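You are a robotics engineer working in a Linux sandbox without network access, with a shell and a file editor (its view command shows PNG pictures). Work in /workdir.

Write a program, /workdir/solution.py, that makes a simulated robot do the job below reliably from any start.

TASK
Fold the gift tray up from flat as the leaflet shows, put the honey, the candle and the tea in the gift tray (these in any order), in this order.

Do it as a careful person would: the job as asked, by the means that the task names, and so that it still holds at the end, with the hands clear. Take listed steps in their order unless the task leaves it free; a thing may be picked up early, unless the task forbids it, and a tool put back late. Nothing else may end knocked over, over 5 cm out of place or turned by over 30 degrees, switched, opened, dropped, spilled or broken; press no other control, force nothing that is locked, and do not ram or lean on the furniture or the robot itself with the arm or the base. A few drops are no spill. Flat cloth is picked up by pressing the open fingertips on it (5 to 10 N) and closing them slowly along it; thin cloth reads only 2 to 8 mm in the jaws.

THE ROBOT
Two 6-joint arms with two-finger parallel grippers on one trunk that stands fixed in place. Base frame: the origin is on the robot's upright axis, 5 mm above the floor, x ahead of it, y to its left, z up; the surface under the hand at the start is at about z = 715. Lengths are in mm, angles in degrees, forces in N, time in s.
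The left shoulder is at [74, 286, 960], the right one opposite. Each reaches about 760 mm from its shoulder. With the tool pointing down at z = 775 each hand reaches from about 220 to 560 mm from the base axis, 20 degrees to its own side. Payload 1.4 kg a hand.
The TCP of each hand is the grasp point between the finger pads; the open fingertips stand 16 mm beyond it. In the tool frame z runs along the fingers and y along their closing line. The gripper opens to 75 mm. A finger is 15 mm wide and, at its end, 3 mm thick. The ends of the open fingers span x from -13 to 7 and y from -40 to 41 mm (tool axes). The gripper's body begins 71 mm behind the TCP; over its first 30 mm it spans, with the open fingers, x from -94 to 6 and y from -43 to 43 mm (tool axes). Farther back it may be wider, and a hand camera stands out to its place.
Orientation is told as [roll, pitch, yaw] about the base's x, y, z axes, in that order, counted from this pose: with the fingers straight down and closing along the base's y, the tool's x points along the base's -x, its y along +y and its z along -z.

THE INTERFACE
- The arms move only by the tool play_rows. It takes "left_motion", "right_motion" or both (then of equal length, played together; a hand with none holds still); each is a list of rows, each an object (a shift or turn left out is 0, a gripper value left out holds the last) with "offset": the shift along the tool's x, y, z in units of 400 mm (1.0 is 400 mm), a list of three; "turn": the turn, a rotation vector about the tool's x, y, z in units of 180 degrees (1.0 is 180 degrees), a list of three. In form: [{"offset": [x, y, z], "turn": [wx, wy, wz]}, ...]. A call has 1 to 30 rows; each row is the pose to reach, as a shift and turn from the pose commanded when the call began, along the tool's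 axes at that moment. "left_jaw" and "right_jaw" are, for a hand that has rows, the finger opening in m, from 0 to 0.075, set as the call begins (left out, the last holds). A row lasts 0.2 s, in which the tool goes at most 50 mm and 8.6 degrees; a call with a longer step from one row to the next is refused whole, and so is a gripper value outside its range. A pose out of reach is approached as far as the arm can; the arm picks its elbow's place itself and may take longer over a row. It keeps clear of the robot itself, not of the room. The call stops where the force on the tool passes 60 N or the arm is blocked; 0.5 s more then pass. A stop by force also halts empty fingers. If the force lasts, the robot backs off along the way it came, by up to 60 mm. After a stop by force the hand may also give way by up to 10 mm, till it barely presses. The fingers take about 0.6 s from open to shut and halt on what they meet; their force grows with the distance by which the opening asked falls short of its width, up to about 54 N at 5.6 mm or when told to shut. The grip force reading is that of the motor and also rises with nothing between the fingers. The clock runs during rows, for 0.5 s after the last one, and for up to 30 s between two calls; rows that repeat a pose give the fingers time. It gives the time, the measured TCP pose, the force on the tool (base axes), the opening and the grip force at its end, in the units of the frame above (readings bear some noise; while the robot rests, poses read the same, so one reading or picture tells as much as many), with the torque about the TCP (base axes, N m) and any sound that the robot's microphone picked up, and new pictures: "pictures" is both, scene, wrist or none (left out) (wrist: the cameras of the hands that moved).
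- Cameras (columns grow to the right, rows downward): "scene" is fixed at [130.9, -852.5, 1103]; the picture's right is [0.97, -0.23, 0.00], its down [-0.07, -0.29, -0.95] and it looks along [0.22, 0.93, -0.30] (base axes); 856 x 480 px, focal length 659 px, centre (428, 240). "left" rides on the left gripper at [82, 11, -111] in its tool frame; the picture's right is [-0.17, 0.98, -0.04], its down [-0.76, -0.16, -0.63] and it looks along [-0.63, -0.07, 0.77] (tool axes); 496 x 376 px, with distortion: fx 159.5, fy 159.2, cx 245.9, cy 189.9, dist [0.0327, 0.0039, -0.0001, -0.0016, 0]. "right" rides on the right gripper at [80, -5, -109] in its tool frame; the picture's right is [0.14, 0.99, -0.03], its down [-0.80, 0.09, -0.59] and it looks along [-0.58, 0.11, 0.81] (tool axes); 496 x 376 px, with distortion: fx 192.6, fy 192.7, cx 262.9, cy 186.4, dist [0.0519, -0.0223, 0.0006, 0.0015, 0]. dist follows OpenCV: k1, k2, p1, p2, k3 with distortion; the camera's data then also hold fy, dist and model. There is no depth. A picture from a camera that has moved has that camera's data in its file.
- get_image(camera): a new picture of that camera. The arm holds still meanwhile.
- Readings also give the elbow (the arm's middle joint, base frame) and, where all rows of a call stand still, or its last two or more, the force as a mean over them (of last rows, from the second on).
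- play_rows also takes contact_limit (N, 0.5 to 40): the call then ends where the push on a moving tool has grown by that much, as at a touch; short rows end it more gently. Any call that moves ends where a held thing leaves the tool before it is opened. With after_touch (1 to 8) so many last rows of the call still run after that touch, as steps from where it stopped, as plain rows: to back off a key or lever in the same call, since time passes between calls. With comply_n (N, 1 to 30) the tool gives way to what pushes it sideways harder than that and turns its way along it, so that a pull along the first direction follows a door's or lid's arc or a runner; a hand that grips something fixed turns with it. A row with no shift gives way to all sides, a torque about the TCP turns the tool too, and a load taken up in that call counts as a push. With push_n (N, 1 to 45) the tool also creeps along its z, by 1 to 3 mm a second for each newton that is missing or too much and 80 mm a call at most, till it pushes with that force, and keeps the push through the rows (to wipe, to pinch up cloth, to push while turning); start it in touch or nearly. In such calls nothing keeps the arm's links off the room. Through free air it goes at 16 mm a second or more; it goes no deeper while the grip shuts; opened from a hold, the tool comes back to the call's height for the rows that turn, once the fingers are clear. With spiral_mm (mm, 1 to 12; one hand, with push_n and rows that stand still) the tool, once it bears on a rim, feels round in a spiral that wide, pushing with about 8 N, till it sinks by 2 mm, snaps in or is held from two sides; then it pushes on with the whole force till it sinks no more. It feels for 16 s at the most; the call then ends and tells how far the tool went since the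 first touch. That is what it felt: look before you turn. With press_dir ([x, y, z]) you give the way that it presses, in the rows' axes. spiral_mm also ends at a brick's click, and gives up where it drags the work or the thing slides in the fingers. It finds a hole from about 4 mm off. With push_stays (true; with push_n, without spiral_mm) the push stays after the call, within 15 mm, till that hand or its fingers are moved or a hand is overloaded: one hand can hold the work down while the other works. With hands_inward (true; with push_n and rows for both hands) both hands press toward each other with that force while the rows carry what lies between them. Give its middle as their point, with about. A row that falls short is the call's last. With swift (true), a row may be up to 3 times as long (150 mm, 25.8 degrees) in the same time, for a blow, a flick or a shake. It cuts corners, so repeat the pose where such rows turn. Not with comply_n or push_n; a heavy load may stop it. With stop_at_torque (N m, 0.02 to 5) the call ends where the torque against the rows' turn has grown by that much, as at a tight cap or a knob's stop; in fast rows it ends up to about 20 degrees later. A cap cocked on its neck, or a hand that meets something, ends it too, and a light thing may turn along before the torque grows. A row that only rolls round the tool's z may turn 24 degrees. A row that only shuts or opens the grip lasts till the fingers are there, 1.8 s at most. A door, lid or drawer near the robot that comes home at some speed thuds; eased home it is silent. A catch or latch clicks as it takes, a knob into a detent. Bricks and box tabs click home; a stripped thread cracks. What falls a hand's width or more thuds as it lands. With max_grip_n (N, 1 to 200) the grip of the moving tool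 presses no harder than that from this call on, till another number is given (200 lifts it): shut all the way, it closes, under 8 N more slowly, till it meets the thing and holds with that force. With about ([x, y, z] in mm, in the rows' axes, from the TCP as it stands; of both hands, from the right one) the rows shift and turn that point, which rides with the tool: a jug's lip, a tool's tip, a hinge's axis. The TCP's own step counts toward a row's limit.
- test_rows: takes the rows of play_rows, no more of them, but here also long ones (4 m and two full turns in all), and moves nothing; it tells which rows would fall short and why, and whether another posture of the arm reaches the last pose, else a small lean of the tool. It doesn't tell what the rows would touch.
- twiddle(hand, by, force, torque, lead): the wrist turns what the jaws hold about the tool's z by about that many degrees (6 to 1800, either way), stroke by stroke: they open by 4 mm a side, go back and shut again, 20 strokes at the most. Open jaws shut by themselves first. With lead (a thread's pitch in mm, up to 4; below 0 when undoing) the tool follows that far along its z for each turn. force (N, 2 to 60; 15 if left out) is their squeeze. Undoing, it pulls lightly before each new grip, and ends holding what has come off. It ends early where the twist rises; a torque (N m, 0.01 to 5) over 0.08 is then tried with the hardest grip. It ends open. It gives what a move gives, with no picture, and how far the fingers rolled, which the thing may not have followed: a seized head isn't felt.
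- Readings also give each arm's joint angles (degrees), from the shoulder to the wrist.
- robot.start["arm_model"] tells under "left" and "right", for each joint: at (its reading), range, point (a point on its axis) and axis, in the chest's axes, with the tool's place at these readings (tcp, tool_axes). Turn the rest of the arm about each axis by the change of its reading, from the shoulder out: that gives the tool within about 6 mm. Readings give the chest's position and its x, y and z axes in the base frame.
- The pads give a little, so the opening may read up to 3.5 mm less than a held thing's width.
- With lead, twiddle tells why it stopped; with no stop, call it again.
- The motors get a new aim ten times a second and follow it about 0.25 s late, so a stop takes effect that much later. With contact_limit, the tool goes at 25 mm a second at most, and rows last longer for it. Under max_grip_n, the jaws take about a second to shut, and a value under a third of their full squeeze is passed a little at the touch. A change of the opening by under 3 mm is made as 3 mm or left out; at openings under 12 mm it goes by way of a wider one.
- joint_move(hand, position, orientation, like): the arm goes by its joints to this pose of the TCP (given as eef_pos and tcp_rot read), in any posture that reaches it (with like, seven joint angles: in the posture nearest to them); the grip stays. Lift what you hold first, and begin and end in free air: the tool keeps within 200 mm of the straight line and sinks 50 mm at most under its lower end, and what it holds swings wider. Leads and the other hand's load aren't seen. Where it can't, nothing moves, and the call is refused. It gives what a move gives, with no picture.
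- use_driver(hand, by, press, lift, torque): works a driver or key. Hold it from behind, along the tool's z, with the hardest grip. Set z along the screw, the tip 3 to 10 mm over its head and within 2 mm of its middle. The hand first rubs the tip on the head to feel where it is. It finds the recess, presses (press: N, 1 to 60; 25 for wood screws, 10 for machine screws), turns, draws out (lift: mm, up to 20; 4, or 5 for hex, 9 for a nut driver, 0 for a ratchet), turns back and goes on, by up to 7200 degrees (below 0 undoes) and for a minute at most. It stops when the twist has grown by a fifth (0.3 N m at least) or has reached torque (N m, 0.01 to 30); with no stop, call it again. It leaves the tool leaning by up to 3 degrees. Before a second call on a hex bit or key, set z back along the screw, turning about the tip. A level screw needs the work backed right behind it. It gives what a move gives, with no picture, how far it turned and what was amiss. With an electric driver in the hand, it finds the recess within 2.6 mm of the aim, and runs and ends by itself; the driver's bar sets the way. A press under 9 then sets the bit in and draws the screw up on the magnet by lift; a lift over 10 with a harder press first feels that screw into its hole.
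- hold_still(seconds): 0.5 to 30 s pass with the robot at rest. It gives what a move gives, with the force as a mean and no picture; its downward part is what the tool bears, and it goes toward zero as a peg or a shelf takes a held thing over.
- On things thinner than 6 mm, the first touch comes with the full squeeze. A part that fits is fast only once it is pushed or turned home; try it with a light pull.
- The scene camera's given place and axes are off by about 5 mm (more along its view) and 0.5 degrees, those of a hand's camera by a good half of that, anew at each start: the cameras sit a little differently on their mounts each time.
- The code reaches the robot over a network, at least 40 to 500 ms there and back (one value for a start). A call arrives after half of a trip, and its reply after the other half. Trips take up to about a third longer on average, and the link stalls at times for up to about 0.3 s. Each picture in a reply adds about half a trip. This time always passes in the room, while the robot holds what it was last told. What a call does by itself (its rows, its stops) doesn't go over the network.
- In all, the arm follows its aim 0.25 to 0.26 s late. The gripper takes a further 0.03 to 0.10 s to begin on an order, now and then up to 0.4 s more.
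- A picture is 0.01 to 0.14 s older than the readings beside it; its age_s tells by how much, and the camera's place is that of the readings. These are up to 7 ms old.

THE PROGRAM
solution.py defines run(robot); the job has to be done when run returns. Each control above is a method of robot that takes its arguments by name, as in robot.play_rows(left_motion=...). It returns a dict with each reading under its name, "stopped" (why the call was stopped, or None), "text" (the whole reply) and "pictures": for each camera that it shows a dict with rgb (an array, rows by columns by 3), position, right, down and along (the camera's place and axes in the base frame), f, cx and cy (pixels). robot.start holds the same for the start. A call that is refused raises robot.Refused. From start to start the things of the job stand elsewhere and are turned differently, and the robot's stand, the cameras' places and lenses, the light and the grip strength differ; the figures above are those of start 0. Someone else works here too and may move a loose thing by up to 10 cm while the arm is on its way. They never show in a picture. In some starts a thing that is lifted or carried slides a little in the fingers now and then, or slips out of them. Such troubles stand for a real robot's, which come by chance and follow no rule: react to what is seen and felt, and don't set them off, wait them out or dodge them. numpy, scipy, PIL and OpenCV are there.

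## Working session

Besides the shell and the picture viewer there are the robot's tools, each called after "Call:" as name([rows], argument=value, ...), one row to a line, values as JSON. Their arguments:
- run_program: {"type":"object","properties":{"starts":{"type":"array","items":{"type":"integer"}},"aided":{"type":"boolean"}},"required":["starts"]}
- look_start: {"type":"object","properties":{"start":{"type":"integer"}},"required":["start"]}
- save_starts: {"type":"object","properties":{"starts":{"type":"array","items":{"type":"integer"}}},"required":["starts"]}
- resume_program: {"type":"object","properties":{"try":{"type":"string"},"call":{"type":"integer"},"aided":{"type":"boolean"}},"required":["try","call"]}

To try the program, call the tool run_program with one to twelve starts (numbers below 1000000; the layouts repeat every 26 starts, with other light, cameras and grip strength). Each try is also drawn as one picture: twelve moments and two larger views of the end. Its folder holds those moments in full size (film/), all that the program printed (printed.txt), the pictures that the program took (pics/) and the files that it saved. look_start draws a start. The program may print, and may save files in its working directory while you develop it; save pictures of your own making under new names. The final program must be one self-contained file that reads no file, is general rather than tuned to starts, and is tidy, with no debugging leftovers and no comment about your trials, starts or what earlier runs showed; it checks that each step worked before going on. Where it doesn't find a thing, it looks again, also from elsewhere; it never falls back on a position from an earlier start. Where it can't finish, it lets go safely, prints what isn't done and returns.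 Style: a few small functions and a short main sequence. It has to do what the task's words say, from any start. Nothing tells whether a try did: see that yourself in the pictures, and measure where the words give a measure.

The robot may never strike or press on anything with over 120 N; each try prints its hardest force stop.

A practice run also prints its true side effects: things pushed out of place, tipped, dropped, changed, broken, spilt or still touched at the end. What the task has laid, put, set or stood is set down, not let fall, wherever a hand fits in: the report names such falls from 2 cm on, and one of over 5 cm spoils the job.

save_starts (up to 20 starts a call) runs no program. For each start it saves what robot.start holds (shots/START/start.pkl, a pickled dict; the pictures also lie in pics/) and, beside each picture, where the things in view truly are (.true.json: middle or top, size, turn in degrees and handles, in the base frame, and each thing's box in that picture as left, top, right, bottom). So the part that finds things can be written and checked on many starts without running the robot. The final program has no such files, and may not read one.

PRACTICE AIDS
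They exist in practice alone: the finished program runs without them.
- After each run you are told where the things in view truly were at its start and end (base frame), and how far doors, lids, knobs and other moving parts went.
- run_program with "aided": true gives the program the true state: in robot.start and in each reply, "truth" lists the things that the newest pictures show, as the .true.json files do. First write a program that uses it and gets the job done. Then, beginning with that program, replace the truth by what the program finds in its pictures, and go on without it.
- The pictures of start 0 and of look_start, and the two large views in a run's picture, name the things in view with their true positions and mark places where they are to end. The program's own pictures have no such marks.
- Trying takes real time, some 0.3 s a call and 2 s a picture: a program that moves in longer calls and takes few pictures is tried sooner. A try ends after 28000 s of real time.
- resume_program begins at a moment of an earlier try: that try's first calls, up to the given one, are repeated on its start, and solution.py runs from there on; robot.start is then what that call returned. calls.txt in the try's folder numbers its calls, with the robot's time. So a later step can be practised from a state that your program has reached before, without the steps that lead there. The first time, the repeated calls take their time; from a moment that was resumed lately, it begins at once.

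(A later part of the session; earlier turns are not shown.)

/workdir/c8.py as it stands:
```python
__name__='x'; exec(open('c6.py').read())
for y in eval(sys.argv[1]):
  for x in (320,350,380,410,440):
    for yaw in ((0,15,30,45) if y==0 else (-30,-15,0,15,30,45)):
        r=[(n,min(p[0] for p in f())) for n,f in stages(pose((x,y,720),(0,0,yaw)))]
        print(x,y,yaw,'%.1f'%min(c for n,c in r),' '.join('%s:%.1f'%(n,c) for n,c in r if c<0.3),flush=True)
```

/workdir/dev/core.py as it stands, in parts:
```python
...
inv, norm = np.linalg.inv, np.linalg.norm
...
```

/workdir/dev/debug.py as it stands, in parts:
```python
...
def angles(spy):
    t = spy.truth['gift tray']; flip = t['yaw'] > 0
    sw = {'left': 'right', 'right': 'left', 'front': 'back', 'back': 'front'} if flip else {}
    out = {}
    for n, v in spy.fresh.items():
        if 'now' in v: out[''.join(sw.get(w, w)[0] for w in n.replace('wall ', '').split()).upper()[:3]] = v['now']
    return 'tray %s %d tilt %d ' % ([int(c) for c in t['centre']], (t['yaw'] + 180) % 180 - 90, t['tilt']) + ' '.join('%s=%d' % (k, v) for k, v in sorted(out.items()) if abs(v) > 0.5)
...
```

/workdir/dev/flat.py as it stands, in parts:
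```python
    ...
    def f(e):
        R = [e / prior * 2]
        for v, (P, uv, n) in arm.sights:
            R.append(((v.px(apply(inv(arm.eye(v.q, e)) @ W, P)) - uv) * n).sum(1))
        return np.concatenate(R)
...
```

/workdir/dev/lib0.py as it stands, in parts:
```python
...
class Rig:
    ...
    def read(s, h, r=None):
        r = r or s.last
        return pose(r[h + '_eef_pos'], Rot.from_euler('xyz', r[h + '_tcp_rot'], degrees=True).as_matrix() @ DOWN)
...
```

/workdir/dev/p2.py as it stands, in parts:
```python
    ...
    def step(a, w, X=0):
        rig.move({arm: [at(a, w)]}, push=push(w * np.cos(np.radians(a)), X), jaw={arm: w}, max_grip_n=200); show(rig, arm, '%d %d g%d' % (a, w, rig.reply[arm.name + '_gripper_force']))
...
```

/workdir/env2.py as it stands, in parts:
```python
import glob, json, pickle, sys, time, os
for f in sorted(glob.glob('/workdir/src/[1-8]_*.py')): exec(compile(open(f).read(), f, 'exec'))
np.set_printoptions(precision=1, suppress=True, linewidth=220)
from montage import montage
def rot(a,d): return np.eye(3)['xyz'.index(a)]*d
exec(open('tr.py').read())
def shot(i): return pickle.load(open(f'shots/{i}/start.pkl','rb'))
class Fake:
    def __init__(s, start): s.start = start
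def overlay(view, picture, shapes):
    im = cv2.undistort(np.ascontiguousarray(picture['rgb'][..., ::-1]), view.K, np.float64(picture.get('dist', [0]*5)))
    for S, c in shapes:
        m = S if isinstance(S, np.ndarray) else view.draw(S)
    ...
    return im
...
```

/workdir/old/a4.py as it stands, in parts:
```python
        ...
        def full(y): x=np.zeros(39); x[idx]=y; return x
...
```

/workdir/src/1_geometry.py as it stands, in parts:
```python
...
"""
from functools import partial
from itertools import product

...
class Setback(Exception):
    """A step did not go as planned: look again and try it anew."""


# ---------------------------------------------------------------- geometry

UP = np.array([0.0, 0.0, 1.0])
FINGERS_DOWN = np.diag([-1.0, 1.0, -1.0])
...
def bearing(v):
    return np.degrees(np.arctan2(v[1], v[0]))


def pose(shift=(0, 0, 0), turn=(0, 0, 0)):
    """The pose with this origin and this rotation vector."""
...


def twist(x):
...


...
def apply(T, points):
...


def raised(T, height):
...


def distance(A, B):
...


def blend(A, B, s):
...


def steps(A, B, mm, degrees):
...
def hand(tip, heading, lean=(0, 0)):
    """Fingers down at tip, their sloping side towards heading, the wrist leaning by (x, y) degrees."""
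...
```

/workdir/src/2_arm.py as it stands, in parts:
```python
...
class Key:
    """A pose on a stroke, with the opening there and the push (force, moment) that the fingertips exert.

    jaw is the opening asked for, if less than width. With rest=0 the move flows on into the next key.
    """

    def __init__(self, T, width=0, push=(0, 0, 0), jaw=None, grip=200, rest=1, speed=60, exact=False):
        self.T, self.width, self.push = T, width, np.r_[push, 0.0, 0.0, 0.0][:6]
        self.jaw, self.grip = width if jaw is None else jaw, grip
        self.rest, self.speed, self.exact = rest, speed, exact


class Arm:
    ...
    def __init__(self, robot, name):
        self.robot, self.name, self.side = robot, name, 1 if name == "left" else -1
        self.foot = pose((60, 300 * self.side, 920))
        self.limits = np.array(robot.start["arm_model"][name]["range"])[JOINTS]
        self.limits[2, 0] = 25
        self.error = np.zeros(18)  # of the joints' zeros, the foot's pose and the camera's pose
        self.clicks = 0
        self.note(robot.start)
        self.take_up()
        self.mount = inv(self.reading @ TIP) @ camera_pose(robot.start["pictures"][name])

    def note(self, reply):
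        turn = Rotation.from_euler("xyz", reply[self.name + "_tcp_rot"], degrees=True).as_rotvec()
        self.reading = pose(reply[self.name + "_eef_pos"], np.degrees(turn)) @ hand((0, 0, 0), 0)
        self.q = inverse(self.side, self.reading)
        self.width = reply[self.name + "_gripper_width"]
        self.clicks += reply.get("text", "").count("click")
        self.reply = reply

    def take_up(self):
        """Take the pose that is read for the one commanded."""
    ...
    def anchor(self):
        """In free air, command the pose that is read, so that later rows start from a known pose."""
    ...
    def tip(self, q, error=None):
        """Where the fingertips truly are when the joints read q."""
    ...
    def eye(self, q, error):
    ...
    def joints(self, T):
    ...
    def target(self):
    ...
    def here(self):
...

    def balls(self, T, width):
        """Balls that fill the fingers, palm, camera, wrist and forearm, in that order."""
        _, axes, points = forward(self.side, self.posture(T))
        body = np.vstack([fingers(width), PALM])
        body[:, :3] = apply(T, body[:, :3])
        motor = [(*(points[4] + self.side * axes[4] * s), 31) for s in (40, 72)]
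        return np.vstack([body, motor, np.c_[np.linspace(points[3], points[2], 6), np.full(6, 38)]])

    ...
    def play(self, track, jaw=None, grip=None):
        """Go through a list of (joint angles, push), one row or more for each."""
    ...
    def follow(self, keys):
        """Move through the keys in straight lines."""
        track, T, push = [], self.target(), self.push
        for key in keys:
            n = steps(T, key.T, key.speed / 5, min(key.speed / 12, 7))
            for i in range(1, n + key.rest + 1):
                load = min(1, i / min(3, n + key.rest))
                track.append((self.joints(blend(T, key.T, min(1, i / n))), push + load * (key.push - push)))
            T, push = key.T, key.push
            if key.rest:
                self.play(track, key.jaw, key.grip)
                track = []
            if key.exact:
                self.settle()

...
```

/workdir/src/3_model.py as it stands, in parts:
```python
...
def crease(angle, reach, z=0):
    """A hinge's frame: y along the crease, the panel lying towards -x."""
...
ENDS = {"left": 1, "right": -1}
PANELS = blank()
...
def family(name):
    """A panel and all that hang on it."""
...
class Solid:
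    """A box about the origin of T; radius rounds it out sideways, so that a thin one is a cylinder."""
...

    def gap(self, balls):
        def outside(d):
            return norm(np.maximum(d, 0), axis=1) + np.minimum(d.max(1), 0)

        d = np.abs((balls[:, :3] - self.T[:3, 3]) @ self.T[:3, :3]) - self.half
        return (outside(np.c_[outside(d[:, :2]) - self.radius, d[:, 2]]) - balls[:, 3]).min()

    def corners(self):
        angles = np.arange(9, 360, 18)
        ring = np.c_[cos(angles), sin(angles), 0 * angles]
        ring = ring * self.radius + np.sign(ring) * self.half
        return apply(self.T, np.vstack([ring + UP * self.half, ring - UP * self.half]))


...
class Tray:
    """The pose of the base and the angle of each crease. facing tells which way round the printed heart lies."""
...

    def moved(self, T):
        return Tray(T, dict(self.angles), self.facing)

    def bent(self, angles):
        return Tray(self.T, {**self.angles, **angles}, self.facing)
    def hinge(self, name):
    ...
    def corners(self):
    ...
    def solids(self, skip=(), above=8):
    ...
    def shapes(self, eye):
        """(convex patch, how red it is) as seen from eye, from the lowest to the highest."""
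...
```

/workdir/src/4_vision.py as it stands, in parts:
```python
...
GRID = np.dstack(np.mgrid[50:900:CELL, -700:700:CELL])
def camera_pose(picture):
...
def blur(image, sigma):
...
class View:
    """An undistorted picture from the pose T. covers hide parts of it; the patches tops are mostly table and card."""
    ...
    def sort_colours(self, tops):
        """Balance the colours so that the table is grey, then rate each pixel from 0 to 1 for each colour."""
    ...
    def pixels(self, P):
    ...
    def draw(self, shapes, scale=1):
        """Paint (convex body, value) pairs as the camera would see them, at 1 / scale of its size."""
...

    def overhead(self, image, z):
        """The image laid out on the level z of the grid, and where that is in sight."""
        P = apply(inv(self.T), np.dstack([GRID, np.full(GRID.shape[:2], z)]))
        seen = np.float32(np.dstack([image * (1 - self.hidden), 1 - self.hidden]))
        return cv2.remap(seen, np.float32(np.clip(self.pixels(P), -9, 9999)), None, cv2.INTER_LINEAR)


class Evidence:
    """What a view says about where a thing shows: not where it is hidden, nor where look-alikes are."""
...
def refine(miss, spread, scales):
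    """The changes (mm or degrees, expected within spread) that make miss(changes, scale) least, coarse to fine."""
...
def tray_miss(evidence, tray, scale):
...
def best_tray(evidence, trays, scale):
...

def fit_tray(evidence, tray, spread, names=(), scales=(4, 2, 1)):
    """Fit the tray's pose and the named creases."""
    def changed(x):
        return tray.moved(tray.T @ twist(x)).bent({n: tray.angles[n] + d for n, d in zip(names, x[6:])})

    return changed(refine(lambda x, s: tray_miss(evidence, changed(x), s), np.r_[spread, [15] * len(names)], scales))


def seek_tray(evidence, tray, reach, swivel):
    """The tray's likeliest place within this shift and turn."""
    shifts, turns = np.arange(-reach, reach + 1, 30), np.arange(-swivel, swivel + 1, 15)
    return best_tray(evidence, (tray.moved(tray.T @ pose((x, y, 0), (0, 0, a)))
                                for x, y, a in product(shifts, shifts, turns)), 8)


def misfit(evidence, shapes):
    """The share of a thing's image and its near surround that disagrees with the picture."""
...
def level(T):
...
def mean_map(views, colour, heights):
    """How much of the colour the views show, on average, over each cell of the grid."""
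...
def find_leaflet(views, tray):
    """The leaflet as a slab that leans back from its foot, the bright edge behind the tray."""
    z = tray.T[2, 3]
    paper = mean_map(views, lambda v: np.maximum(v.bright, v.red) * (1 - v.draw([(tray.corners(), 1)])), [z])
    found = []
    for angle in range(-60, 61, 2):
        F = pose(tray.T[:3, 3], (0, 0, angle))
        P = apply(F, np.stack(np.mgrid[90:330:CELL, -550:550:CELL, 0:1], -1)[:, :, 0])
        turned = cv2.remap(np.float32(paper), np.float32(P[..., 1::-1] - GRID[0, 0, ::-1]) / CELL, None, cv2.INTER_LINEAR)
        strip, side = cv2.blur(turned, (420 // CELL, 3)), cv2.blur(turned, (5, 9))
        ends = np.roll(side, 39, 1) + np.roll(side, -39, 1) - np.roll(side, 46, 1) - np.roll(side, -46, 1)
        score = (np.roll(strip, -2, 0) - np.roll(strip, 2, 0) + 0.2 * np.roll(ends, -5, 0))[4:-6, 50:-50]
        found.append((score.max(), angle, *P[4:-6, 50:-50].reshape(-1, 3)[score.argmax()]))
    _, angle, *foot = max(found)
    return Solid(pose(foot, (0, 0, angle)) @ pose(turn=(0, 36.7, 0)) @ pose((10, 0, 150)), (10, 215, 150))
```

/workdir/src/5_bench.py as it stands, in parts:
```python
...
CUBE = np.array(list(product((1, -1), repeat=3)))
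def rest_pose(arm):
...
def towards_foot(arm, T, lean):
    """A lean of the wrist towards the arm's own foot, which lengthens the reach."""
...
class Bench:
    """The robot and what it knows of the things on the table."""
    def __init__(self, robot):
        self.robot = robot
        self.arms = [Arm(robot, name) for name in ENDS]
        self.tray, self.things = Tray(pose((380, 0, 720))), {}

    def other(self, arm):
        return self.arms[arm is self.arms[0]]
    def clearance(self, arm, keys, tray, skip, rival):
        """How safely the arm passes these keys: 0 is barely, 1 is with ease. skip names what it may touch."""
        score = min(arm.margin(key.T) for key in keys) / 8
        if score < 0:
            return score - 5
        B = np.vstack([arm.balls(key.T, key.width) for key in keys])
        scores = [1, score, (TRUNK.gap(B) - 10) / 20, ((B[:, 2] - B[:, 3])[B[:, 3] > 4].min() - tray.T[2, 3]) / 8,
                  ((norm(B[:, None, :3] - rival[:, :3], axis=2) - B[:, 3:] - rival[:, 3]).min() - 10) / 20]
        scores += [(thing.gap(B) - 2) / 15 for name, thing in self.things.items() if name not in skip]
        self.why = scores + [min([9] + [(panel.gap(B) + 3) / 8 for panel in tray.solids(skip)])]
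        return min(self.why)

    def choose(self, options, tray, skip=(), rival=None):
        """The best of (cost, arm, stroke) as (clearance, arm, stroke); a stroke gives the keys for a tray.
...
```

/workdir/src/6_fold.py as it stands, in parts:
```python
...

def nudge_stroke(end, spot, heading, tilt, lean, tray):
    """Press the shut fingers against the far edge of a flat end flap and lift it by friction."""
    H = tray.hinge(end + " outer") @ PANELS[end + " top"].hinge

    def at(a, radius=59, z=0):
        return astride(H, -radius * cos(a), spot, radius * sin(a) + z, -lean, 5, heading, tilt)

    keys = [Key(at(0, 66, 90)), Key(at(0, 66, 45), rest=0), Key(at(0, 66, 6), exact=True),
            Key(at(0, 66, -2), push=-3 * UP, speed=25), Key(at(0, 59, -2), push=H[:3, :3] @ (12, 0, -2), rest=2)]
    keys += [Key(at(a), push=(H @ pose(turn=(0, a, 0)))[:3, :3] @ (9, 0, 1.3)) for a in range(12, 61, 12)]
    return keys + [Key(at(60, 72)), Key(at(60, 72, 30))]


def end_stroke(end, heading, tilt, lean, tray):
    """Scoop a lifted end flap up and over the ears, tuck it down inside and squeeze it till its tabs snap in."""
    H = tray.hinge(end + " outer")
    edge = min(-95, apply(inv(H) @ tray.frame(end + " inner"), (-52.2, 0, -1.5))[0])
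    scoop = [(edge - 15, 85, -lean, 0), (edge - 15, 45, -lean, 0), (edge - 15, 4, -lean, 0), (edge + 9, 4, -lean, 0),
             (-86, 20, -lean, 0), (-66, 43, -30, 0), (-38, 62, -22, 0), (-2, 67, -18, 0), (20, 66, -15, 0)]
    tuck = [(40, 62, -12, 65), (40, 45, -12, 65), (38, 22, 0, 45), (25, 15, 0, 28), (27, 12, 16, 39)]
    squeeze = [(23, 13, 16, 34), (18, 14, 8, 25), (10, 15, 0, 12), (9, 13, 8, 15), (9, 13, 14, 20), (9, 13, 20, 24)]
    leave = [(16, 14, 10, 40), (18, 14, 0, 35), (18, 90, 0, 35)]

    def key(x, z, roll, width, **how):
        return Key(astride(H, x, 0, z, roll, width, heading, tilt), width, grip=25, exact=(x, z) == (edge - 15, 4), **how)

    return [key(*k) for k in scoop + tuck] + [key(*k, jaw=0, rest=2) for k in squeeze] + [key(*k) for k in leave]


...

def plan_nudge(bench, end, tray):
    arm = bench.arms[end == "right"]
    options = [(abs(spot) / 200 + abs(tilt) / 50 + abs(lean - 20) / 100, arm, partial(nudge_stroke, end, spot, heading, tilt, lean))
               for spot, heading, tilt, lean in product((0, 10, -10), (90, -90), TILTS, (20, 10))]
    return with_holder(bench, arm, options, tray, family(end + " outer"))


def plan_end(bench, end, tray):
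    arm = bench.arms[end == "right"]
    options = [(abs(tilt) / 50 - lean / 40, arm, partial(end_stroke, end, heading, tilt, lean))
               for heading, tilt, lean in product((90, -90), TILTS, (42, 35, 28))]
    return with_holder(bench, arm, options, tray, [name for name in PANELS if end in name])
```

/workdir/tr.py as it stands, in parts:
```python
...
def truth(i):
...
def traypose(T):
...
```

```bash
cd /workdir && pkill -f c8.py; cat >> src/4_vision.py <<'E'
def item_evidence(view, others, tray):
    """Items stand out from the table and the card; where other things show, the picture tells nothing."""
    bodies = [thing.corners() for thing in others]
    walls = [panel.corners() for panel in tray.solids()]
    heart = apply(tray.T, Solid(np.eye(4), (30, 30, 3)).corners())
    return Evidence(view, np.max([view.yellow, view.green, view.bright], 0), bodies + walls, bodies + walls + [heart])


def fit_item(evidences, item, loose):
    """Fit a standing item's place and turn, and its size if loose; gives the item and its misfit."""
    def changed(x):
        T = item.T @ pose((x[0], x[1], x[5] / 2), (0, 0, 3 * x[2]))
        if item.radius:
            return Solid(T, item.half + UP * x[5] / 2, item.radius + x[3] / 2)
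        return Solid(T, item.half + x[3:] / 2)

    def miss(x, scale):
        return np.concatenate([e.miss([(changed(x).corners(), 1)], scale) for e in evidences])

    item = changed(refine(miss, np.r_[30, 30, 10, np.array([3, 3, 5]) * (1 if loose else 0.2)], (4, 2, 1)))
    return item, np.median([misfit(e, [(item.corners(), 1)]) for e in evidences])


def find_item(views, model, others, tray):
    """A standing item like model that is none of the others, or None. Round items are yellow, the box is green."""
    def colour(view):
        return (view.yellow if model.radius else view.green) * (1 - view.draw([(t.corners(), 1) for t in others]))

    z = tray.T[2, 3]
    votes = mean_map(views, colour, z + np.array([20, 40, 55]))
    score = blur(votes, 2) - 2 * blur(votes, 14)
    for _ in range(4):
        cell = np.unravel_index(score.argmax(), score.shape)
        guesses = [Solid(pose((*GRID[cell], z + model.half[2]), (0, 0, a)), model.half, model.radius)
                   for a in range(0, 180, 20)]
        evidences = [item_evidence(view, others, tray) for view in views if view.shows(guesses[0]) > 0.6]
        if score[cell] > 0.08 and evidences:
            guess = min(guesses, key=lambda g: sum(norm(e.miss([(g.corners(), 1)], 2)) ** 2 for e in evidences))
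            item, error = fit_item(evidences, guess, True)
            if error < 0.3 and np.abs(item.half - model.half).max() < 10 and abs(item.radius - model.radius) < 6:
                return item
        score[norm(GRID - GRID[cell], axis=2) < 50] = 0
    return None


E
python3 - <<'E'
s=open('src/4_vision.py').read()
s=s.replace('''    def overhead(self''','''    def shows(self, thing):
        """The share of a thing that is in sight."""
        uv = np.float32(np.clip(self.pixels(apply(inv(self.T), thing.corners())), -9, 9999))
        return cv2.remap(np.float32(1 - self.hidden), uv[None], None, cv2.INTER_LINEAR).mean()

    def overhead(self''')
a=s.index('def fit_tray'); b=s.index('def seek_tray')
s=s[:a]+'''def fit_tray(evidence, tray, spread, creases, scales):
    """Fit the tray's pose and the creases, each given with its spread."""
    def changed(x):
        return tray.moved(tray.T @ twist(x)).bent({n: tray.angles[n] + d for n, d in zip(creases, x[6:])})

    return changed(refine(lambda x, s: tray_miss(evidence, changed(x), s), [*spread, *creases.values()], scales))


def seek_creases(evidence, tray, name):
    """The likeliest angles of a panel that has been worked on and of those that hang on it."""
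    if "outer" in name:
        grid = product(range(0, 101, 10), range(0, 91, 15), (0, 30, 60, 90, 110))
        return best_tray(evidence, (tray.bent(dict(zip(family(name), angles))) for angles in grid), 2)
    for member in 2 * family(name):
        tray = best_tray(evidence, (tray.bent({member: a}) for a in range(-40 * ("ear" in member), 125, 4)), 2)
    return tray


'''+s[b:]
open('src/4_vision.py','w').write(s)

s=open('src/2_arm.py').read()
s=s.replace('''    jaw is the opening asked for, if less than width. With rest=0 the move flows on into the next key.
    """

    def __init__(self, T, width=0, push=(0, 0, 0), jaw=None, grip=200, rest=1, speed=60, exact=False):
        self.T, self.width, self.push = T, width, np.r_[push, 0.0, 0.0, 0.0][:6]''','''    jaw is the opening asked for, if less than width. With rest=0 the move flows on into the next key.
    load is the item in the jaws, placed from the fingertips.
    """

    def __init__(self, T, width=0, push=(0, 0, 0), jaw=None, grip=200, rest=1, speed=60, exact=False, load=None):
        self.T, self.width, self.push, self.load = T, width, np.r_[push, 0.0, 0.0, 0.0][:6], load''')
s=s.replace('''    def balls(self, T, width):
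        """Balls that fill the fingers, palm, camera, wrist and forearm, in that order."""''','''    def balls(self, T, width, load=None):
        """Balls that fill the fingers, palm, wrist, camera, wrist motor and forearm, in that order, and the load."""''')
s=s.replace('''        return np.vstack([body, motor, np.c_[np.linspace(points[3], points[2], 6), np.full(6, 38)]])''','''        forearm = [(*p, 38) for p in np.linspace(points[3], points[2], 6)]
        return np.vstack([body, motor, forearm] + [(*p, 0) for p in (apply(T, load.corners()) if load else [])])''')
s=s.replace('''                load = min(1, i / min(3, n + key.rest))
                track.append((self.joints(blend(T, key.T, min(1, i / n))), push + load * (key.push - push)))''','''                share = min(1, i / min(3, n + key.rest))
                track.append((self.joints(blend(T, key.T, min(1, i / n))), push + share * (key.push - push)))''')
open('src/2_arm.py','w').write(s)

s=open('src/3_model.py').read()
s=s.replace('''    def gap(self, balls):''','''    def moved(self, T):
        return Solid(T, self.half, self.radius)

    def gap(self, balls):''')
s=s.replace('''    def corners(self):
        return np.vstack([apply(self.frame(name), panel.corners) for name, panel in PANELS.items()])
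''','''    def rim(self, names=PANELS):
        """Points along the edges of the named panels."""
        return np.vstack([apply(self.frame(n), np.vstack(np.linspace(PANELS[n].corners[:-2:2], PANELS[n].corners[2::2], 9)))
                          for n in names])
''')
open('src/3_model.py','w').write(s)
s=open('src/4_vision.py').read().replace("tray.corners()","tray.rim()"); open('src/4_vision.py','w').write(s)
s=open('src/5_bench.py').read().replace("arm.balls(key.T, key.width)","arm.balls(key.T, key.width, key.load)").rstrip()+'\n'
s+='''
    def travel(self, arm, key, skip=()):
        """Go to the key by the joints, by a higher way if the straight one is tight."""
        def track(*stops):
            path = []
            for a, b in zip(stops, stops[1:]):
                n = 1 + int(np.abs((b - a) / (3.5, 3.5, 4, 4, 4, 6)).max())
                path += list(np.linspace(a, b, n + 1)[1:])
            return path[:-1] + [end + share * (([start] + path)[-2] - end) for share in (0.4, 0.1, 0, 0)]

        def higher(q, angle):
            return np.clip(q + (0, -angle, 0, angle, 0, 0), arm.limits[:, 0] + 5, arm.limits[:, 1] - 5)

        def ease(path):
            return self.clearance(arm, [Key(arm.tip(q), key.width, load=key.load) for q in path], self.tray, skip, rival)

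        start, end, other = arm.goal, arm.joints(key.T), self.other(arm)
        rival, home = other.balls(other.target(), other.width), arm.joints(rest_pose(arm))
        routes = [track(start, end)] + [track(start, higher(start, a), *via, higher(end, a), end)
                                        for via in ([], [home]) for a in (8, 16, 26)]
        enough = min(0.8, ease([start, end]) - 0.1)
        route = next((r for r in routes if ease(r) >= enough), None) or max(routes, key=ease)
        arm.trim = np.zeros(6)
        arm.play([(q, np.zeros(6)) for q in route], key.jaw, key.grip)

    def release(self, arm):
        """Take the hand off the tray if it is holding it down."""
        if arm.push.any():
            arm.follow([Key(arm.target()), Key(raised(arm.target(), 90), speed=100)])

    def park(self, arm):
        self.release(arm)
        if steps(arm.target(), rest_pose(arm), 20, 10) > 1:
            self.travel(arm, Key(rest_pose(arm)))

    def recover(self):
        """After a stop: let go, rise clear and take up a known pose again."""
        for arm in self.arms:
            if arm.adrift:
                arm.let_go(self.tray.T[2, 3] + 110)

    def view(self, camera, picture=None, near=None, load=None):
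        """What a camera sees now (or saw in picture), with the hands and their load masked."""
        picture = picture or self.robot.get_image(camera=camera)["pictures"][camera]
        T, covers = camera_pose(picture), []
        for arm in self.arms:
            B = arm.balls(arm.here(), arm.width, load if arm.name == camera else None)
            P = B[:, None, :3] + (1.1 * B[:, None, 3:] + 1.5) * (CUBE @ arm.here()[:3, :3].T)
            parts = np.split(P, (13, 26, 38, 41, 43, 45, 51))
            if arm.name == camera:
                T = arm.eye(arm.q, arm.error)
                del parts[4]
            covers += [np.vstack(part) for part in parts if len(part)]
        return View(picture, T, covers, self.tops(near))

    def tops(self, near=None):
        """Where the table is to be expected: round the tray, or round the item near."""
        if near:
            return [Solid(pose((*near.T[:2, 3], self.tray.T[2, 3])), (0, 0, 0), 130).corners()]
        return [Solid(self.tray.T, (140, 290, 0)).corners()]

    def tray_evidence(self, view):
        bodies = [thing.corners() for thing in self.things.values()]
        return Evidence(view, view.red, bodies, bodies)

    def hover(self, arm, point, height, heading=0, lean=(0, 0)):
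        """Bring the arm's camera over a point, as nearly as it can at this height, heading and lean."""
        def stroke(turn, tilt, extra, _):
            T = hand(point, heading + turn, lean + towards_foot(arm, pose(point), tilt))
            return [Key(raised(pose((*towards_foot(arm, T, 2.5 * tilt), 0)) @ T, height + extra))]

        other = self.other(arm)
        options = [(abs(turn) / 150 + tilt / 80 + extra / 250, arm, partial(stroke, turn, tilt, extra))
                   for turn, tilt, extra in product((0, 25, -25, 50, -50), (0, 10, 20, 30, 45), (0, 40, 90))]
        self.release(arm)
        clearance, _, best = self.choose(options, self.tray, (), other.balls(other.target(), other.width))
        if clearance < 0:
            raise Setback("there is no room for the %s hand to look" % arm.name)
        self.travel(arm, best(self.tray)[0])


'''
open('src/5_bench.py','w').write(s)

s=open('src/2_arm.py').read()
s=s.replace("self.clicks = 0\n","self.clicks, self.adrift = 0, False\n")
s=s.replace('''                self.take_up()
                raise''','''                self.take_up()
                self.adrift = True
                raise''')
s=s.replace('''        self.take_up()
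        self.note(reply)
''','''        self.take_up()
        self.note(reply)
        self.adrift = False

    def let_go(self, height):
        """Open a little and rise straight up to this height, from wherever a stop has left the hand."""
        for rise in (0, 1):
            with suppress(Setback):
                T = self.target()
                self.follow([Key(raised(T, rise * max(0, height - T[2, 3])), self.width + 12 * (1 - rise))])
        self.anchor()
''')
open('src/2_arm.py','w').write(s)
s=open('src/1_geometry.py').read().replace("from functools","from contextlib import suppress\nfrom functools"); open('src/1_geometry.py','w').write(s)
E
mv src/6_fold.py src/6_strokes.py
cat > src/5_look.py <<'E'
# ---------------------------------------------------------------- looking

# Where the left hand looks at the blank from, to learn its errors: x, y, height, heading and lean; the right one mirrors it.
STATIONS = [(0, 150, 190, 0, 0, 0), (-20, 230, 150, 50, 0, 10), (40, 110, 115, 0, -15, 25), (-30, 140, 115, -45, 0, -15),
            (-20, 110, 115, -90, 25, 0), (30, 50, 115, -90, -30, 10), (20, 60, 110, -10, 0, 0)]
ERROR_SPREAD = np.r_[[3] * 6, 3, 3, 3, 1, 1, 1, 2.5, 2.5, 6, 0.4, 0.4, 0.4]
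ROUGH = (40, 40, 25, 5, 5, 15)
JAR, CARTON = Solid(np.eye(4), (0, 0, 33), 23), Solid(np.eye(4), (27.5, 20, 37.5))


def sight_blank(bench, view, reach, swivel):
    """The flat blank as this view alone places it, or None."""
    evidence = bench.tray_evidence(view)
    tray = fit_tray(evidence, seek_tray(evidence, bench.tray, reach, swivel), ROUGH, {}, (8, 4, 2))
    tray = best_tray(evidence, [Tray(tray.T, facing=facing) for facing in (1, -1)], 2)
    tray = fit_tray(evidence, tray, ROUGH, {}, (1,))
    fits = misfit(evidence, tray.shapes(view.T[:3, 3])) < 0.06 and view.shows(tray.rim()).mean() > 0.4
    return tray if fits else None


def calibrate(bench, sights):
    """Solve for both arms' errors and the blank's pose from (arm, joints, view, blank as seen)."""
    def errors(x, arm):
        return x[:18] if arm is bench.arms[0] else x[18:36]

    def placed(x):
        return pose(x[36:39], (0, 0, x[39]))

    def miss(x):
        misses = [view.pixels(apply(inv(arm.eye(q, errors(x, arm))) @ placed(x), P)) - uv for arm, q, view, P, uv in marks]
        return np.r_[x[:36] * 2 / np.tile(ERROR_SPREAD, 2), np.vstack(misses).ravel()]

    marks, rim = [], Tray(np.eye(4)).rim()[::9]
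    for arm, q, view, seen in sights:
        P = rim[view.shows(apply(view.T @ seen, rim)) > 0.5]
        marks.append((arm, q, view, P, view.pixels(apply(seen, P))))
    guess = np.r_[bench.arms[0].error, bench.arms[1].error, bench.tray.T[:3, 3], bearing(bench.tray.T[:3, 0])]
    result = least_squares(miss, guess, max_nfev=12)
    for arm in bench.arms:
        arm.error = errors(result.x, arm)
    bench.tray = bench.tray.moved(placed(result.x))
    for _, _, view, seen in sights:
        view.T = bench.tray.T @ inv(seen)
    return np.sqrt(np.mean(result.fun ** 2))


def find_blank(bench):
    """Find the blank and the leaflet roughly, from the first pictures or else from higher up."""
    for camera, spot in [("left", None), ("scene", None), ("right", None), ("left", 100), ("right", -100)]:
        if spot:
            arm = bench.arms[camera == "right"]
            bench.park(bench.other(arm))
            bench.hover(arm, (340, spot, 720), 220)
        view = bench.view(camera)
        tray = sight_blank(bench, view, 210, 60)
        if tray:
            bench.tray = tray.moved(level(tray.T))
            view.T = bench.tray.T @ inv(tray.T) @ view.T
            view.sort_colours(bench.tops())
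            bench.things["leaflet"] = find_leaflet([view, bench.view("scene")], bench.tray)
            return
    raise Setback("the flat tray is not in sight")


def survey(bench):
    """Look at the blank from all stations: this gives the arms' errors and where everything stands."""
    bench.things.clear()
    find_blank(bench)
    sights, facings = [], []
    for arm in bench.arms:
        bench.park(bench.other(arm))
        for x, y, height, heading, *lean in STATIONS:
            bench.hover(arm, bench.tray.T[:3, 3] + (x, y * arm.side, 0), height, heading * arm.side, np.multiply(lean, (1, arm.side)))
            view = bench.view(arm.name)
            tray = sight_blank(bench, view, 30, 0)
            if tray:
                sights.append((arm, arm.q, view, inv(view.T) @ tray.T))
                facings.append(tray.facing)
                calibrate(bench, sights)
        if sum(sight[0] is arm for sight in sights) < 4 or calibrate(bench, sights) > 3:
            raise Setback("the views of the flat tray do not agree")
    bench.tray.facing = 1 if sum(facings) > 0 else -1
    views = [sight[2] for sight in sights] + [bench.view("scene")]
    bench.things["leaflet"] = find_leaflet(views, bench.tray)
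    for name, model in (("tea", CARTON), ("candle", JAR), ("honey", JAR)):
        bench.things[name] = search(bench, model, list(bench.things.values()), views)
    stout_first = sorted((bench.things["honey"], bench.things["candle"]), key=lambda item: item.half[2] / item.radius)
    bench.things["honey"], bench.things["candle"] = stout_first
    ahead = level(bench.things["leaflet"].T)[:3, 0]
    on_table = np.vstack([bench.tray.rim()] + [thing.corners() for thing in bench.things.values()])
    bench.brink = np.r_[ahead, -(on_table @ ahead).min()]


def search(bench, model, others, views):
    """Find an item in these views, looking from more places as long as it is missing."""
    for x, y, heading in ((330, 330, 20), (330, -330, -20), (480, -280, 0), (480, 280, 0), (400, 0, 0), (400, 0, -50)):
        item = find_item(views, model, others, bench.tray)
        if item:
            return item
        arm = bench.arms[y < 0]
        bench.park(bench.other(arm))
        bench.hover(arm, np.array([x, y, bench.tray.T[2, 3]]), 200, heading)
        views.append(bench.view(arm.name))
    raise Setback("an item is not in sight")


def track(bench, arm, worked=None, load=None):
    """Refit the tray to what the hand's camera sees now; worked names a panel that has been moved."""
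    evidence = bench.tray_evidence(bench.view(arm.name, load=load))
    for reach in (0, 30, 120):
        tray = seek_tray(evidence, bench.tray, reach, reach // 4)
        for _ in range(2 if worked else 0):
            tray = fit_tray(evidence, seek_creases(evidence, tray, worked), (15, 15, 1, 0.3, 0.3, 6), {}, (4,))
        creases = {name: 8 if worked and name in family(worked) else 3 for name, angle in tray.angles.items() if angle}
        tray = fit_tray(evidence, tray, (15, 15, 1.5, 0.5, 0.5, 6), creases, (4, 2, 1))
        if misfit(evidence, tray.shapes(evidence.view.T[:3, 3])) < 0.08:
            bench.tray = tray.moved(level(tray.T))
            return
    raise Setback("the tray does not look as expected")


def inspect(bench, arm, worked=None):
    """Look at the tray from straight above, over the panel that has been worked on."""
    tray = bench.tray
    spot = apply(inv(tray.T), tray.hinge(worked)[:3, 3]) * (0.5, 0.8, 0) if worked else (0, 30 * arm.side, 0)
    bench.hover(arm, apply(tray.T, spot + np.array([15, 0, 0])), 125, bearing(tray.T[:3, 0]))
    track(bench, arm, worked)


E
python3 - <<'E'
s=open('/workdir/src/4_vision.py').read()
a=s.index('    def shows'); b=s.index('    def overhead')
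s=s[:a]+'''    def shows(self, points):
        """How far each point is in sight, from 0 to 1."""
        uv = np.float32(np.clip(self.pixels(apply(inv(self.T), points)), -9, 9999))
        return cv2.remap(np.float32(1 - self.hidden), uv[None], None, cv2.INTER_LINEAR)[0]

'''+s[b:]
s=s.replace("view.shows(guesses[0]) > 0.6","view.shows(guesses[0].corners()).mean() > 0.6")
open('/workdir/src/4_vision.py','w').write(s)
s=open('/workdir/src/5_bench.py').read()
s=s.replace('''        self.tray, self.things = Tray(pose((380, 0, 720))), {}
''','''        self.tray, self.things = Tray(pose((380, 0, 720))), {}
        self.brink = None  # an upright plane behind which there surely is table
''')
open('/workdir/src/5_bench.py','w').write(s)
s=open('/workdir/src/6_strokes.py').read()
s+='''def plan_drag(bench, goal, tray):
    options = [(abs(y) / 500 + abs(tilt) / 60, arm, partial(drag_stroke, goal, (0, y), heading, tilt))
               for arm, y, heading, tilt in product(bench.arms, (0, 45, -45), range(-90, 91, 30), (0, -15, -30))]
    return [bench.choose(options, tray)]


def ease(plan):
    return min(clearance for clearance, _, _ in plan)


def awkwardness(T):
    """How far a pose of the tray is from the one that both arms reach best."""
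    return norm(((T[0, 3] - 385) / 40, T[1, 3] / 150, bearing(T[:3, 0]) / 14))


def places(bench):
    """Unlike poses to which the tray slides without touching anything or leaving the table, the handiest first."""
    tray = bench.tray
    rim, body = (apply(inv(tray.T), tray.rim(names)) for names in (PANELS, ("front wall", "back wall")))

    def room(T):
        balls = np.c_[apply(T, rim), np.zeros(len(rim))]
        on_table = (apply(T, body) @ bench.brink[:3]).min() + bench.brink[3]
        return np.array([thing.gap(balls) for thing in bench.things.values()] + [on_table + 10])

    needed, given = np.minimum(room(tray.T) - 1, 18), []
    goals = [pose((x, y, 0)) @ tray.T @ pose(turn=(0, 0, a))
             for x, y, a in product(range(-135, 136, 15), range(-160, 161, 20), range(-54, 55, 6))]
    for goal in sorted(goals, key=lambda T: awkwardness(T) + distance(T, tray.T) / 150):
        if all(steps(goal, T, 32, 10) > 1 for T in given):
            if all((room(blend(tray.T, goal, s)) >= needed).all() for s in np.linspace(1, 0, 8)):
                given.append(goal)
                yield goal


'''
open('/workdir/src/6_strokes.py','w').write(s)
E
cat > src/7_fold.py <<'E'
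# ---------------------------------------------------------------- folding

def make(bench, arm, stroke):
    """Go to a stroke's start, look at the tray from there and make the stroke."""
    planned = bench.tray.T
    bench.release(arm)
    bench.travel(arm, stroke(bench.tray)[0])
    track(bench, arm)
    if steps(planned, bench.tray.T, 12, 5) > 1:
        raise Setback("the tray has moved")
    arm.follow(stroke(bench.tray)[1:])


def perform(bench, plan, worked=None):
    """Carry out a plan, the other hand holding the tray or at rest, and look at the result."""
    if ease(plan) < 0:
        raise Setback("there is no room for the hands")
    _, arm, stroke = plan[-1]
    other = bench.other(arm)
    if len(plan) == 1:
        bench.park(other)
    elif not other.push.any() or steps(other.target(), plan[0][2](bench.tray)[-1].T, 15, 8) > 1:
        bench.park(arm)
        make(bench, other, plan[0][2])
    make(bench, arm, stroke)
    inspect(bench, arm, worked)


def slide(bench, goal):
    perform(bench, plan_drag(bench, goal, bench.tray))


def centre(bench):
    """Slide the tray to where both arms reach it best."""
    goal = next(places(bench))
    if awkwardness(goal) < awkwardness(bench.tray.T) - 0.6 and ease(plan_drag(bench, goal, bench.tray)) > 0:
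        slide(bench, goal)


def roomier_place(bench, planner, now):
    """A place for the tray where a plan comes out better than now, or None."""
    best, goal = now + 0.15, None
    for place in islice(places(bench), 60 if now < 0 else 8):
        score = ease(planner(bench.tray.moved(place)))
        if score > max(0, best) and ease(plan_drag(bench, place, bench.tray)) > 0:
            best, goal = score, place
        if best > 0.55:
            break
    return goal


def work(bench, planner, name):
    """Work on a panel, sliding the tray first if the hands lack room."""
    planner = partial(planner, bench, name)
    plan = planner(bench.tray)
    goal = roomier_place(bench, planner, ease(plan)) if ease(plan) < 0.25 else None
    if goal is not None:
        slide(bench, goal)
        plan = planner(bench.tray)
    perform(bench, plan, name)


def repeat(bench, step, done, tries, what):
    """Do step until done() tells that it has worked."""
    for _ in range(tries):
        if done():
            return
        try:
            bench.recover()
            step()
        except (Setback, bench.robot.Refused) as trouble:
            print("Trying again to %s: %s" % (what, trouble))
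    if not done():
        raise GivenUp(what)


def fold(bench, planner, name, least, tries):
    repeat(bench, partial(work, bench, planner, name), lambda: bench.tray.angles[name] >= least, tries, "fold the " + name)


def end_closed(tray, outer):
    wall, top, inner = (tray.angles[name] for name in family(outer))
    return abs(wall - 90) < 8 and abs(wall + top + inner - 270) < 12


def close_end(bench, outer):
    edge = apply(bench.tray.frame(family(outer)[-1]), (-52.2, 0, -1.5))
    work(bench, plan_end if edge[2] - bench.tray.T[2, 3] > 14 or bench.tray.angles[outer] > 20 else plan_nudge, outer)


def fold_tray(bench):
    """As the leaflet shows: the long walls up, their ears in, each end flap up, over and down into its slots."""
    walls = ("front wall", "back wall")
    centre(bench)
    for wall in walls:
        fold(bench, plan_wall, wall, 80, 10)
    centre(bench)
    for ear in (name for name in PANELS if "ear" in name):
        fold(bench, plan_ear, ear, 68, 5)
    for wall in walls:
        fold(bench, plan_upright, wall, 86, 4)
    for end in ENDS:
        outer = end + " outer"
        repeat(bench, partial(close_end, bench, outer), lambda: end_closed(bench.tray, outer), 7, "close the %s end" % end)


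E
python3 - <<'E'
s=open('/workdir/src/6_strokes.py').read()
s=s.replace('def nudge_stroke(end,','def nudge_stroke(outer,').replace('''tray.hinge(end + " outer") @ PANELS[end + " top"].hinge''','''tray.hinge(outer) @ crease(0, 53)''')
s=s.replace('def end_stroke(end,','def end_stroke(outer,').replace('H = tray.hinge(end + " outer")','H = tray.hinge(outer)').replace('tray.frame(end + " inner")','tray.frame(family(outer)[-1])')
s=s.replace('''def plan_nudge(bench, end, tray):
    arm = bench.arms[end == "right"]''','''def plan_nudge(bench, outer, tray):
    arm = bench.arms["right" in outer]''').replace('partial(nudge_stroke, end,','partial(nudge_stroke, outer,').replace('family(end + " outer")','family(outer)')
s=s.replace('''def plan_end(bench, end, tray):
    arm = bench.arms[end == "right"]''','''def plan_end(bench, outer, tray):
    arm = bench.arms["right" in outer]''').replace('partial(end_stroke, end,','partial(end_stroke, outer,').replace('if end in name]','if arm.name in name]')
open('/workdir/src/6_strokes.py','w').write(s)
s=open('/workdir/src/1_geometry.py').read().replace("import product","import islice, product").replace('''anew."""
''','''anew."""


class GivenUp(Exception):
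    """A step has failed too often."""
''')
open('/workdir/src/1_geometry.py','w').write(s)
E
cat > src/8_pack.py <<'E'
# ---------------------------------------------------------------- packing

GRIPS = {"honey": 22, "candle": 16, "tea": 9}
BERTHS = [(-24, 56), (-24, -56), (24, 0)]


def girth(item, T):
    """The item's width along the closing line of a hand at T."""
    return np.ptp(item.corners() @ T[:3, 1])


def pick_stroke(bench, name, heading, tilt, slack, _):
    """Take an item by its sides, a little above its middle, and lift it."""
    item = bench.things[name]
    frame = pose(item.T[:3, 3]) if item.radius else item.T
    T = frame @ pose((0, 0, item.half[2] - 22), (0, 0, heading)) @ hand((0, 0, 0), 0, (tilt, 0)) @ pose((3, 0, 14))
    width = girth(item, T)
    wide, hold = min(75, width + slack), dict(jaw=0, grip=GRIPS[name])
    return [Key(raised(T @ pose((0, 0, -40)), 45), wide), Key(T @ pose((0, 0, -40)), wide, rest=0), Key(T, wide, exact=True),
            Key(T, width, rest=6, **hold), Key(raised(T, 80), width, load=item.moved(inv(T) @ item.T), **hold)]


def put_stroke(held, spot, heading, tray):
    """Stand the item of the key held in the tray, press it down lightly and let go."""
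    upright = inv(held.load.T)
    T = tray.T @ pose((*spot, 3 + held.load.half[2]), (0, 0, heading - bearing(-upright[:3, 0]))) @ upright
    width, wide = held.width, min(75, held.width + 16)
    hold = dict(jaw=0, grip=held.grip, load=held.load)
    return [Key(raised(T, 75), width, **hold), Key(raised(T, 40), width, rest=0, **hold),
            Key(raised(T, 16), width, exact=True, **hold), Key(raised(T, -2), width, -2 * UP, speed=25, rest=2, **hold),
            Key(raised(T, -2), wide, rest=3), Key(raised(T, 30), wide, rest=0, speed=40), Key(raised(T, 80), wide)]


def plan_pick(bench, name):
    headings = range(-165, 181, 15) if bench.things[name].radius else (0, 180, 90, -90)
    options = []
    for arm, heading, tilt, slack in product(bench.arms, headings, (0, -15, 15, -30, -40, -50), (34, 18)):
        cost = abs(tilt) / 100 - slack / 80 + distance(arm.foot, bench.things[name].T) / 2000
        cost += 0.3 * (heading % 180 == 90 and not bench.things[name].radius)
        options.append((cost, arm, partial(pick_stroke, bench, name, heading, tilt, slack)))
    return bench.choose(options, bench.tray, [name])


def plan_put(bench, arm, held):
    shifts = [(0, 0), (10, 0), (-10, 0), (0, 8), (0, -8), (0, 25), (0, -25), (48, 0), (-48, 0)]
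    options = [(norm(shift) / 80, arm, partial(put_stroke, held, np.add(berth, shift), heading))
               for berth, shift, heading in product(BERTHS, shifts, range(-135, 136, 15))]
    return bench.choose(options, bench.tray)


def refit(bench, arm, name, view=None):
    """Refit an item to what the hand's camera sees; tells whether it stood where it was thought to."""
    item = bench.things[name]
    others = [thing for thing in bench.things.values() if thing is not item]
    fitted, error = fit_item([item_evidence(view or bench.view(arm.name, near=item), others, bench.tray)], item, False)
    if error < 0.3:
        bench.things[name] = fitted
    return error < 0.3 and distance(item.T, fitted.T) < 12


def find_again(bench, arm, name, item):
    bench.things.pop(name, None)
    views = [bench.view("scene")]
    for heading in (30, -30):
        bench.hover(arm, np.r_[item.T[:2, 3], bench.tray.T[2, 3]], 170, heading)
        views.append(bench.view(arm.name))
    bench.things[name] = search(bench, item, list(bench.things.values()), views)


def in_tray(bench, name):
    return name in bench.things and (np.abs(apply(inv(bench.tray.T), bench.things[name].T[:3, 3])[:2]) < (50, 78)).all()


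def carry(bench, name):
    """Take one item to the tray and see that it stands there."""
    clearance, arm, stroke = plan_pick(bench, name)
    if clearance < 0:
        raise Setback("there is no room to take it")
    bench.park(bench.other(arm))
    bench.release(arm)
    bench.travel(arm, stroke(bench.tray)[0])
    if not refit(bench, arm, name):
        return find_again(bench, arm, name, bench.things[name])
    *keys, held = stroke(bench.tray)[1:]
    arm.follow(keys + [held])
    item = bench.things.pop(name)
    if arm.width < 25:
        return find_again(bench, arm, name, item)
    stroke = plan_put(bench, arm, held)[2]
    bench.travel(arm, stroke(bench.tray)[0])
    track(bench, arm, load=held.load)
    keys = stroke(bench.tray)
    arm.follow(keys)
    bench.things[name] = held.load.moved(raised(keys[3].T, 2) @ held.load.T)
    inspect(bench, arm)
    if not refit(bench, arm, name):
        find_again(bench, arm, name, bench.things[name])


def pack(bench):
    for _ in GRIPS:
        name = max((name for name in GRIPS if not in_tray(bench, name)), key=lambda name: plan_pick(bench, name)[0])
        repeat(bench, partial(carry, bench, name), partial(in_tray, bench, name), 6, "put the %s in the tray" % name)


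E
cat > c9.py <<'E'
exec(open('env2.py').read())
out=pickle.load(open('starts.pkl','rb'))
def item(t,n):
    h=np.array(t['size'])/2; T=pose(t['centre'],(0,0,t['yaw']))
    return Solid(T,h) if n=='tea' else Solid(T,(0,0,h[2]),h[0])
def P(T): return '(%d,%d,%d)'%(T[0,3],T[1,3],bearing(T[:3,0]))
def slide(b,goal): print('>'+P(goal),'%.1f'%ease(plan_drag(b,goal,b.tray)),end=' '); b.tray=b.tray.moved(goal)
def perform(b,plan,name):
    e=ease(plan); s=plan[-1][2]; f=s.func; a=b.tray.angles
    if e<0.4: print(''.join(w[0] for w in name.split())+f.__name__[0]+':%.1f'%e,end=' ')
    if f is wall_stroke: a[name]={0:24,24:40,40:70,70:89}[a[name]]; a.update(dict.fromkeys(family(name)[1:],-25*(a[name]>80)))
    if f is ear_stroke: a[name]=83; a[PANELS[name].parent]-=2
    if f is upright_stroke: a[name]=90
    if f is nudge_stroke: a[family(name)[1]]=30
    if f is end_stroke: a.update(dict.fromkeys(family(name),90))
for i in eval(sys.argv[1]):
    t0=time.time(); b=Bench(Fake(shot(i))); b.robot.Refused=Setback; T=truth(i); b.tray=Tray(traypose(T)); b.things={n:item(T[n],n) for n in GRIPS}; b.things['leaflet']=out[i][2]
    ahead = level(b.things["leaflet"].T)[:3, 0]; on_table = np.vstack([b.tray.rim()] + [thing.corners() for thing in b.things.values()]); b.brink = np.r_[ahead, -(on_table @ ahead).min()]
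    print(i,P(b.tray.T),end=' '); fold_tray(b)
    for _ in GRIPS:
        name = max((name for name in GRIPS if not in_tray(b, name)), key=lambda name: plan_pick(b, name)[0])
        c,arm,s=plan_pick(b,name); held=s(b.tray)[-1]; b.things.pop(name); c2,_,s2=plan_put(b,arm,held); b.things[name]=held.load.moved(s2(b.tray)[3].T@held.load.T)
        print('|',name[0],arm.name[0],'%.1f/%.1f'%(c,c2),s.args[3],end=' ')
    print('%ds'%(time.time()-t0),flush=True)
E
export OMP_NUM_THREADS=1 OPENBLAS_NUM_THREADS=1; timeout 560 python3 c9.py "range(0,26,2)" > map1.txt 2>&1 & timeout 560 python3 c9.py "range(1,26,2)" > map2.txt 2>&1; wait; cat map1.txt map2.txt
```

```text
0 (276,-35,5) >(351,-15,0) 1.0 loe:0.3 >(381,65,11) 0.1 | h l 1.0/1.0 0 | c r 1.0/1.0 0 | t r 1.0/0.9 0 13s
2 (343,-14,-1) >(388,-14,-1) 1.0 >(388,26,-1) 1.0 | h l 1.0/1.0 0 | c r 1.0/1.0 0 | t r 1.0/1.0 0 5s
4 (386,106,-13) >(386,66,-1) 1.0 | h l 1.0/1.0 0 | c r 1.0/1.0 0 | t r 1.0/0.8 0 2s
6 (446,70,0) >(416,50,0) 1.0 >(416,90,0) 1.0 >(416,50,11) 1.0 | h l 1.0/1.0 0 | c r 1.0/1.0 0 | t r 1.0/0.7 0 6s
8 (349,48,15) >(379,48,9) 1.0 >(379,68,-2) 1.0 >(379,68,21) 1.0 | c r 1.0/1.0 0 | t r 1.0/1.0 0 | h l 0.3/0.4 15 10s
10 (332,169,28) lfee:-0.7 >(317,169,16) 1.0 >(377,49,-1) 1.0 | h l 1.0/1.0 0 | c r 1.0/1.0 0 | t r 1.0/1.0 0 118s
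12 (411,-2,23) >(396,-2,5) 1.0 ron:0.4 >(381,38,11) 1.0 | h l 1.0/1.0 0 | c r 1.0/1.0 0 | t r 1.0/1.0 0 10s
14 (387,-151,-4) | h l 1.0/0.9 0 | c r 1.0/1.0 0 | t r 1.0/1.0 0 8s
16 (337,-103,5) >(382,-23,0) 1.0 >(382,-23,-12) 1.0 | h l 1.0/1.0 0 | c r 1.0/1.0 0 | t r 1.0/1.0 0 5s
18 (455,-126,-32) >(455,-126,-14) 1.0 >(440,-86,-20) 1.0 >(470,-86,-2) 1.0 | h l 1.0/1.0 0 | c r 1.0/1.0 0 | t r 1.0/1.0 0 17s
20 (374,-103,-9) >(389,-63,2) 0.9 >(389,-23,2) 1.0 | h l 1.0/1.0 -30 | t r 1.0/1.0 0 | c r 1.0/1.0 0 6s
22 (429,-24,45) >(399,16,3) 1.0 | h l 1.0/1.0 0 | c r 1.0/1.0 -30 | t r 1.0/1.0 0 3s
24 (474,-68,5) fww:0.3 >(414,-28,0) 0.2 | h l 1.0/1.0 0 | c r 1.0/1.0 -50 | t r 1.0/1.0 0 6s
1 (331,6,-36) >(376,6,0) 1.0 | h l 1.0/1.0 0 | t r 1.0/1.0 0 | c r -0.1/1.0 0 6s
3 (402,82,0) >(387,82,0) 1.0 >(387,122,23) 1.0 | h l 1.0/1.0 0 | c r 1.0/1.0 0 | t r 1.0/0.3 0 14s
5 (424,81,-8) >(394,41,-2) 1.0 | h l 1.0/1.0 0 | c r 1.0/1.0 0 | t r 1.0/1.0 -30 3s
7 (457,69,5) >(412,69,5) 1.0 >(397,109,5) 1.0 | h l 1.0/1.0 0 | c r 1.0/1.0 -30 | t r 1.0/0.3 0 4s
9 (353,17,-8) >(383,17,-2) 1.0 >(383,97,-2) 1.0 | h l 1.0/1.0 0 | c r 1.0/1.0 0 | t r 1.0/0.5 0 5s
11 (396,-99,-6) roe:0.3 | h l 1.0/1.0 0 | t r 1.0/1.0 0 | c r 0.9/1.0 0 3s
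13 (333,-120,-14) >(378,-60,-2) 1.0 >(378,-60,-14) 1.0 | h l 1.0/1.0 0 | c r 1.0/1.0 0 | t r 1.0/1.0 0 4s
15 (394,14,-36) >(394,34,0) 1.0 >(424,14,11) 1.0 | h l 1.0/1.0 0 | c r 1.0/1.0 0 | t r 1.0/0.9 0 7s
17 (377,188,36) >(377,188,24) 1.0 >(377,148,12) 1.0 >(377,188,36) 1.0 | c r 1.0/1.0 -30 | h l 1.0/1.0 0 | t r 0.9/-0.4 0 30s
19 (295,69,35) >(340,109,5) 1.0 >(310,49,-6) 0.8 >(370,149,-12) 0.0 >(370,189,29) 1.0 roe:0.4 | c r 1.0/0.9 0 | t r 1.0/-0.2 0 | h l 0.6/1.0 15 58s
21 (351,-26,50) >(381,-6,2) 1.0 | h l 1.0/1.0 0 | c r 1.0/1.0 0 | t r 1.0/1.0 -30 3s
23 (418,-181,40) >(388,-141,-1) 1.0 >(388,-101,-1) 1.0 | c r 1.0/1.0 0 | t r 1.0/1.0 0 | h l 1.0/0.2 15 6s
25 (416,-82,-6) >(386,-22,0) 1.0 | h l 1.0/1.0 0 | c r 1.0/1.0 -30 | t r 1.0/1.0 0 3s
```

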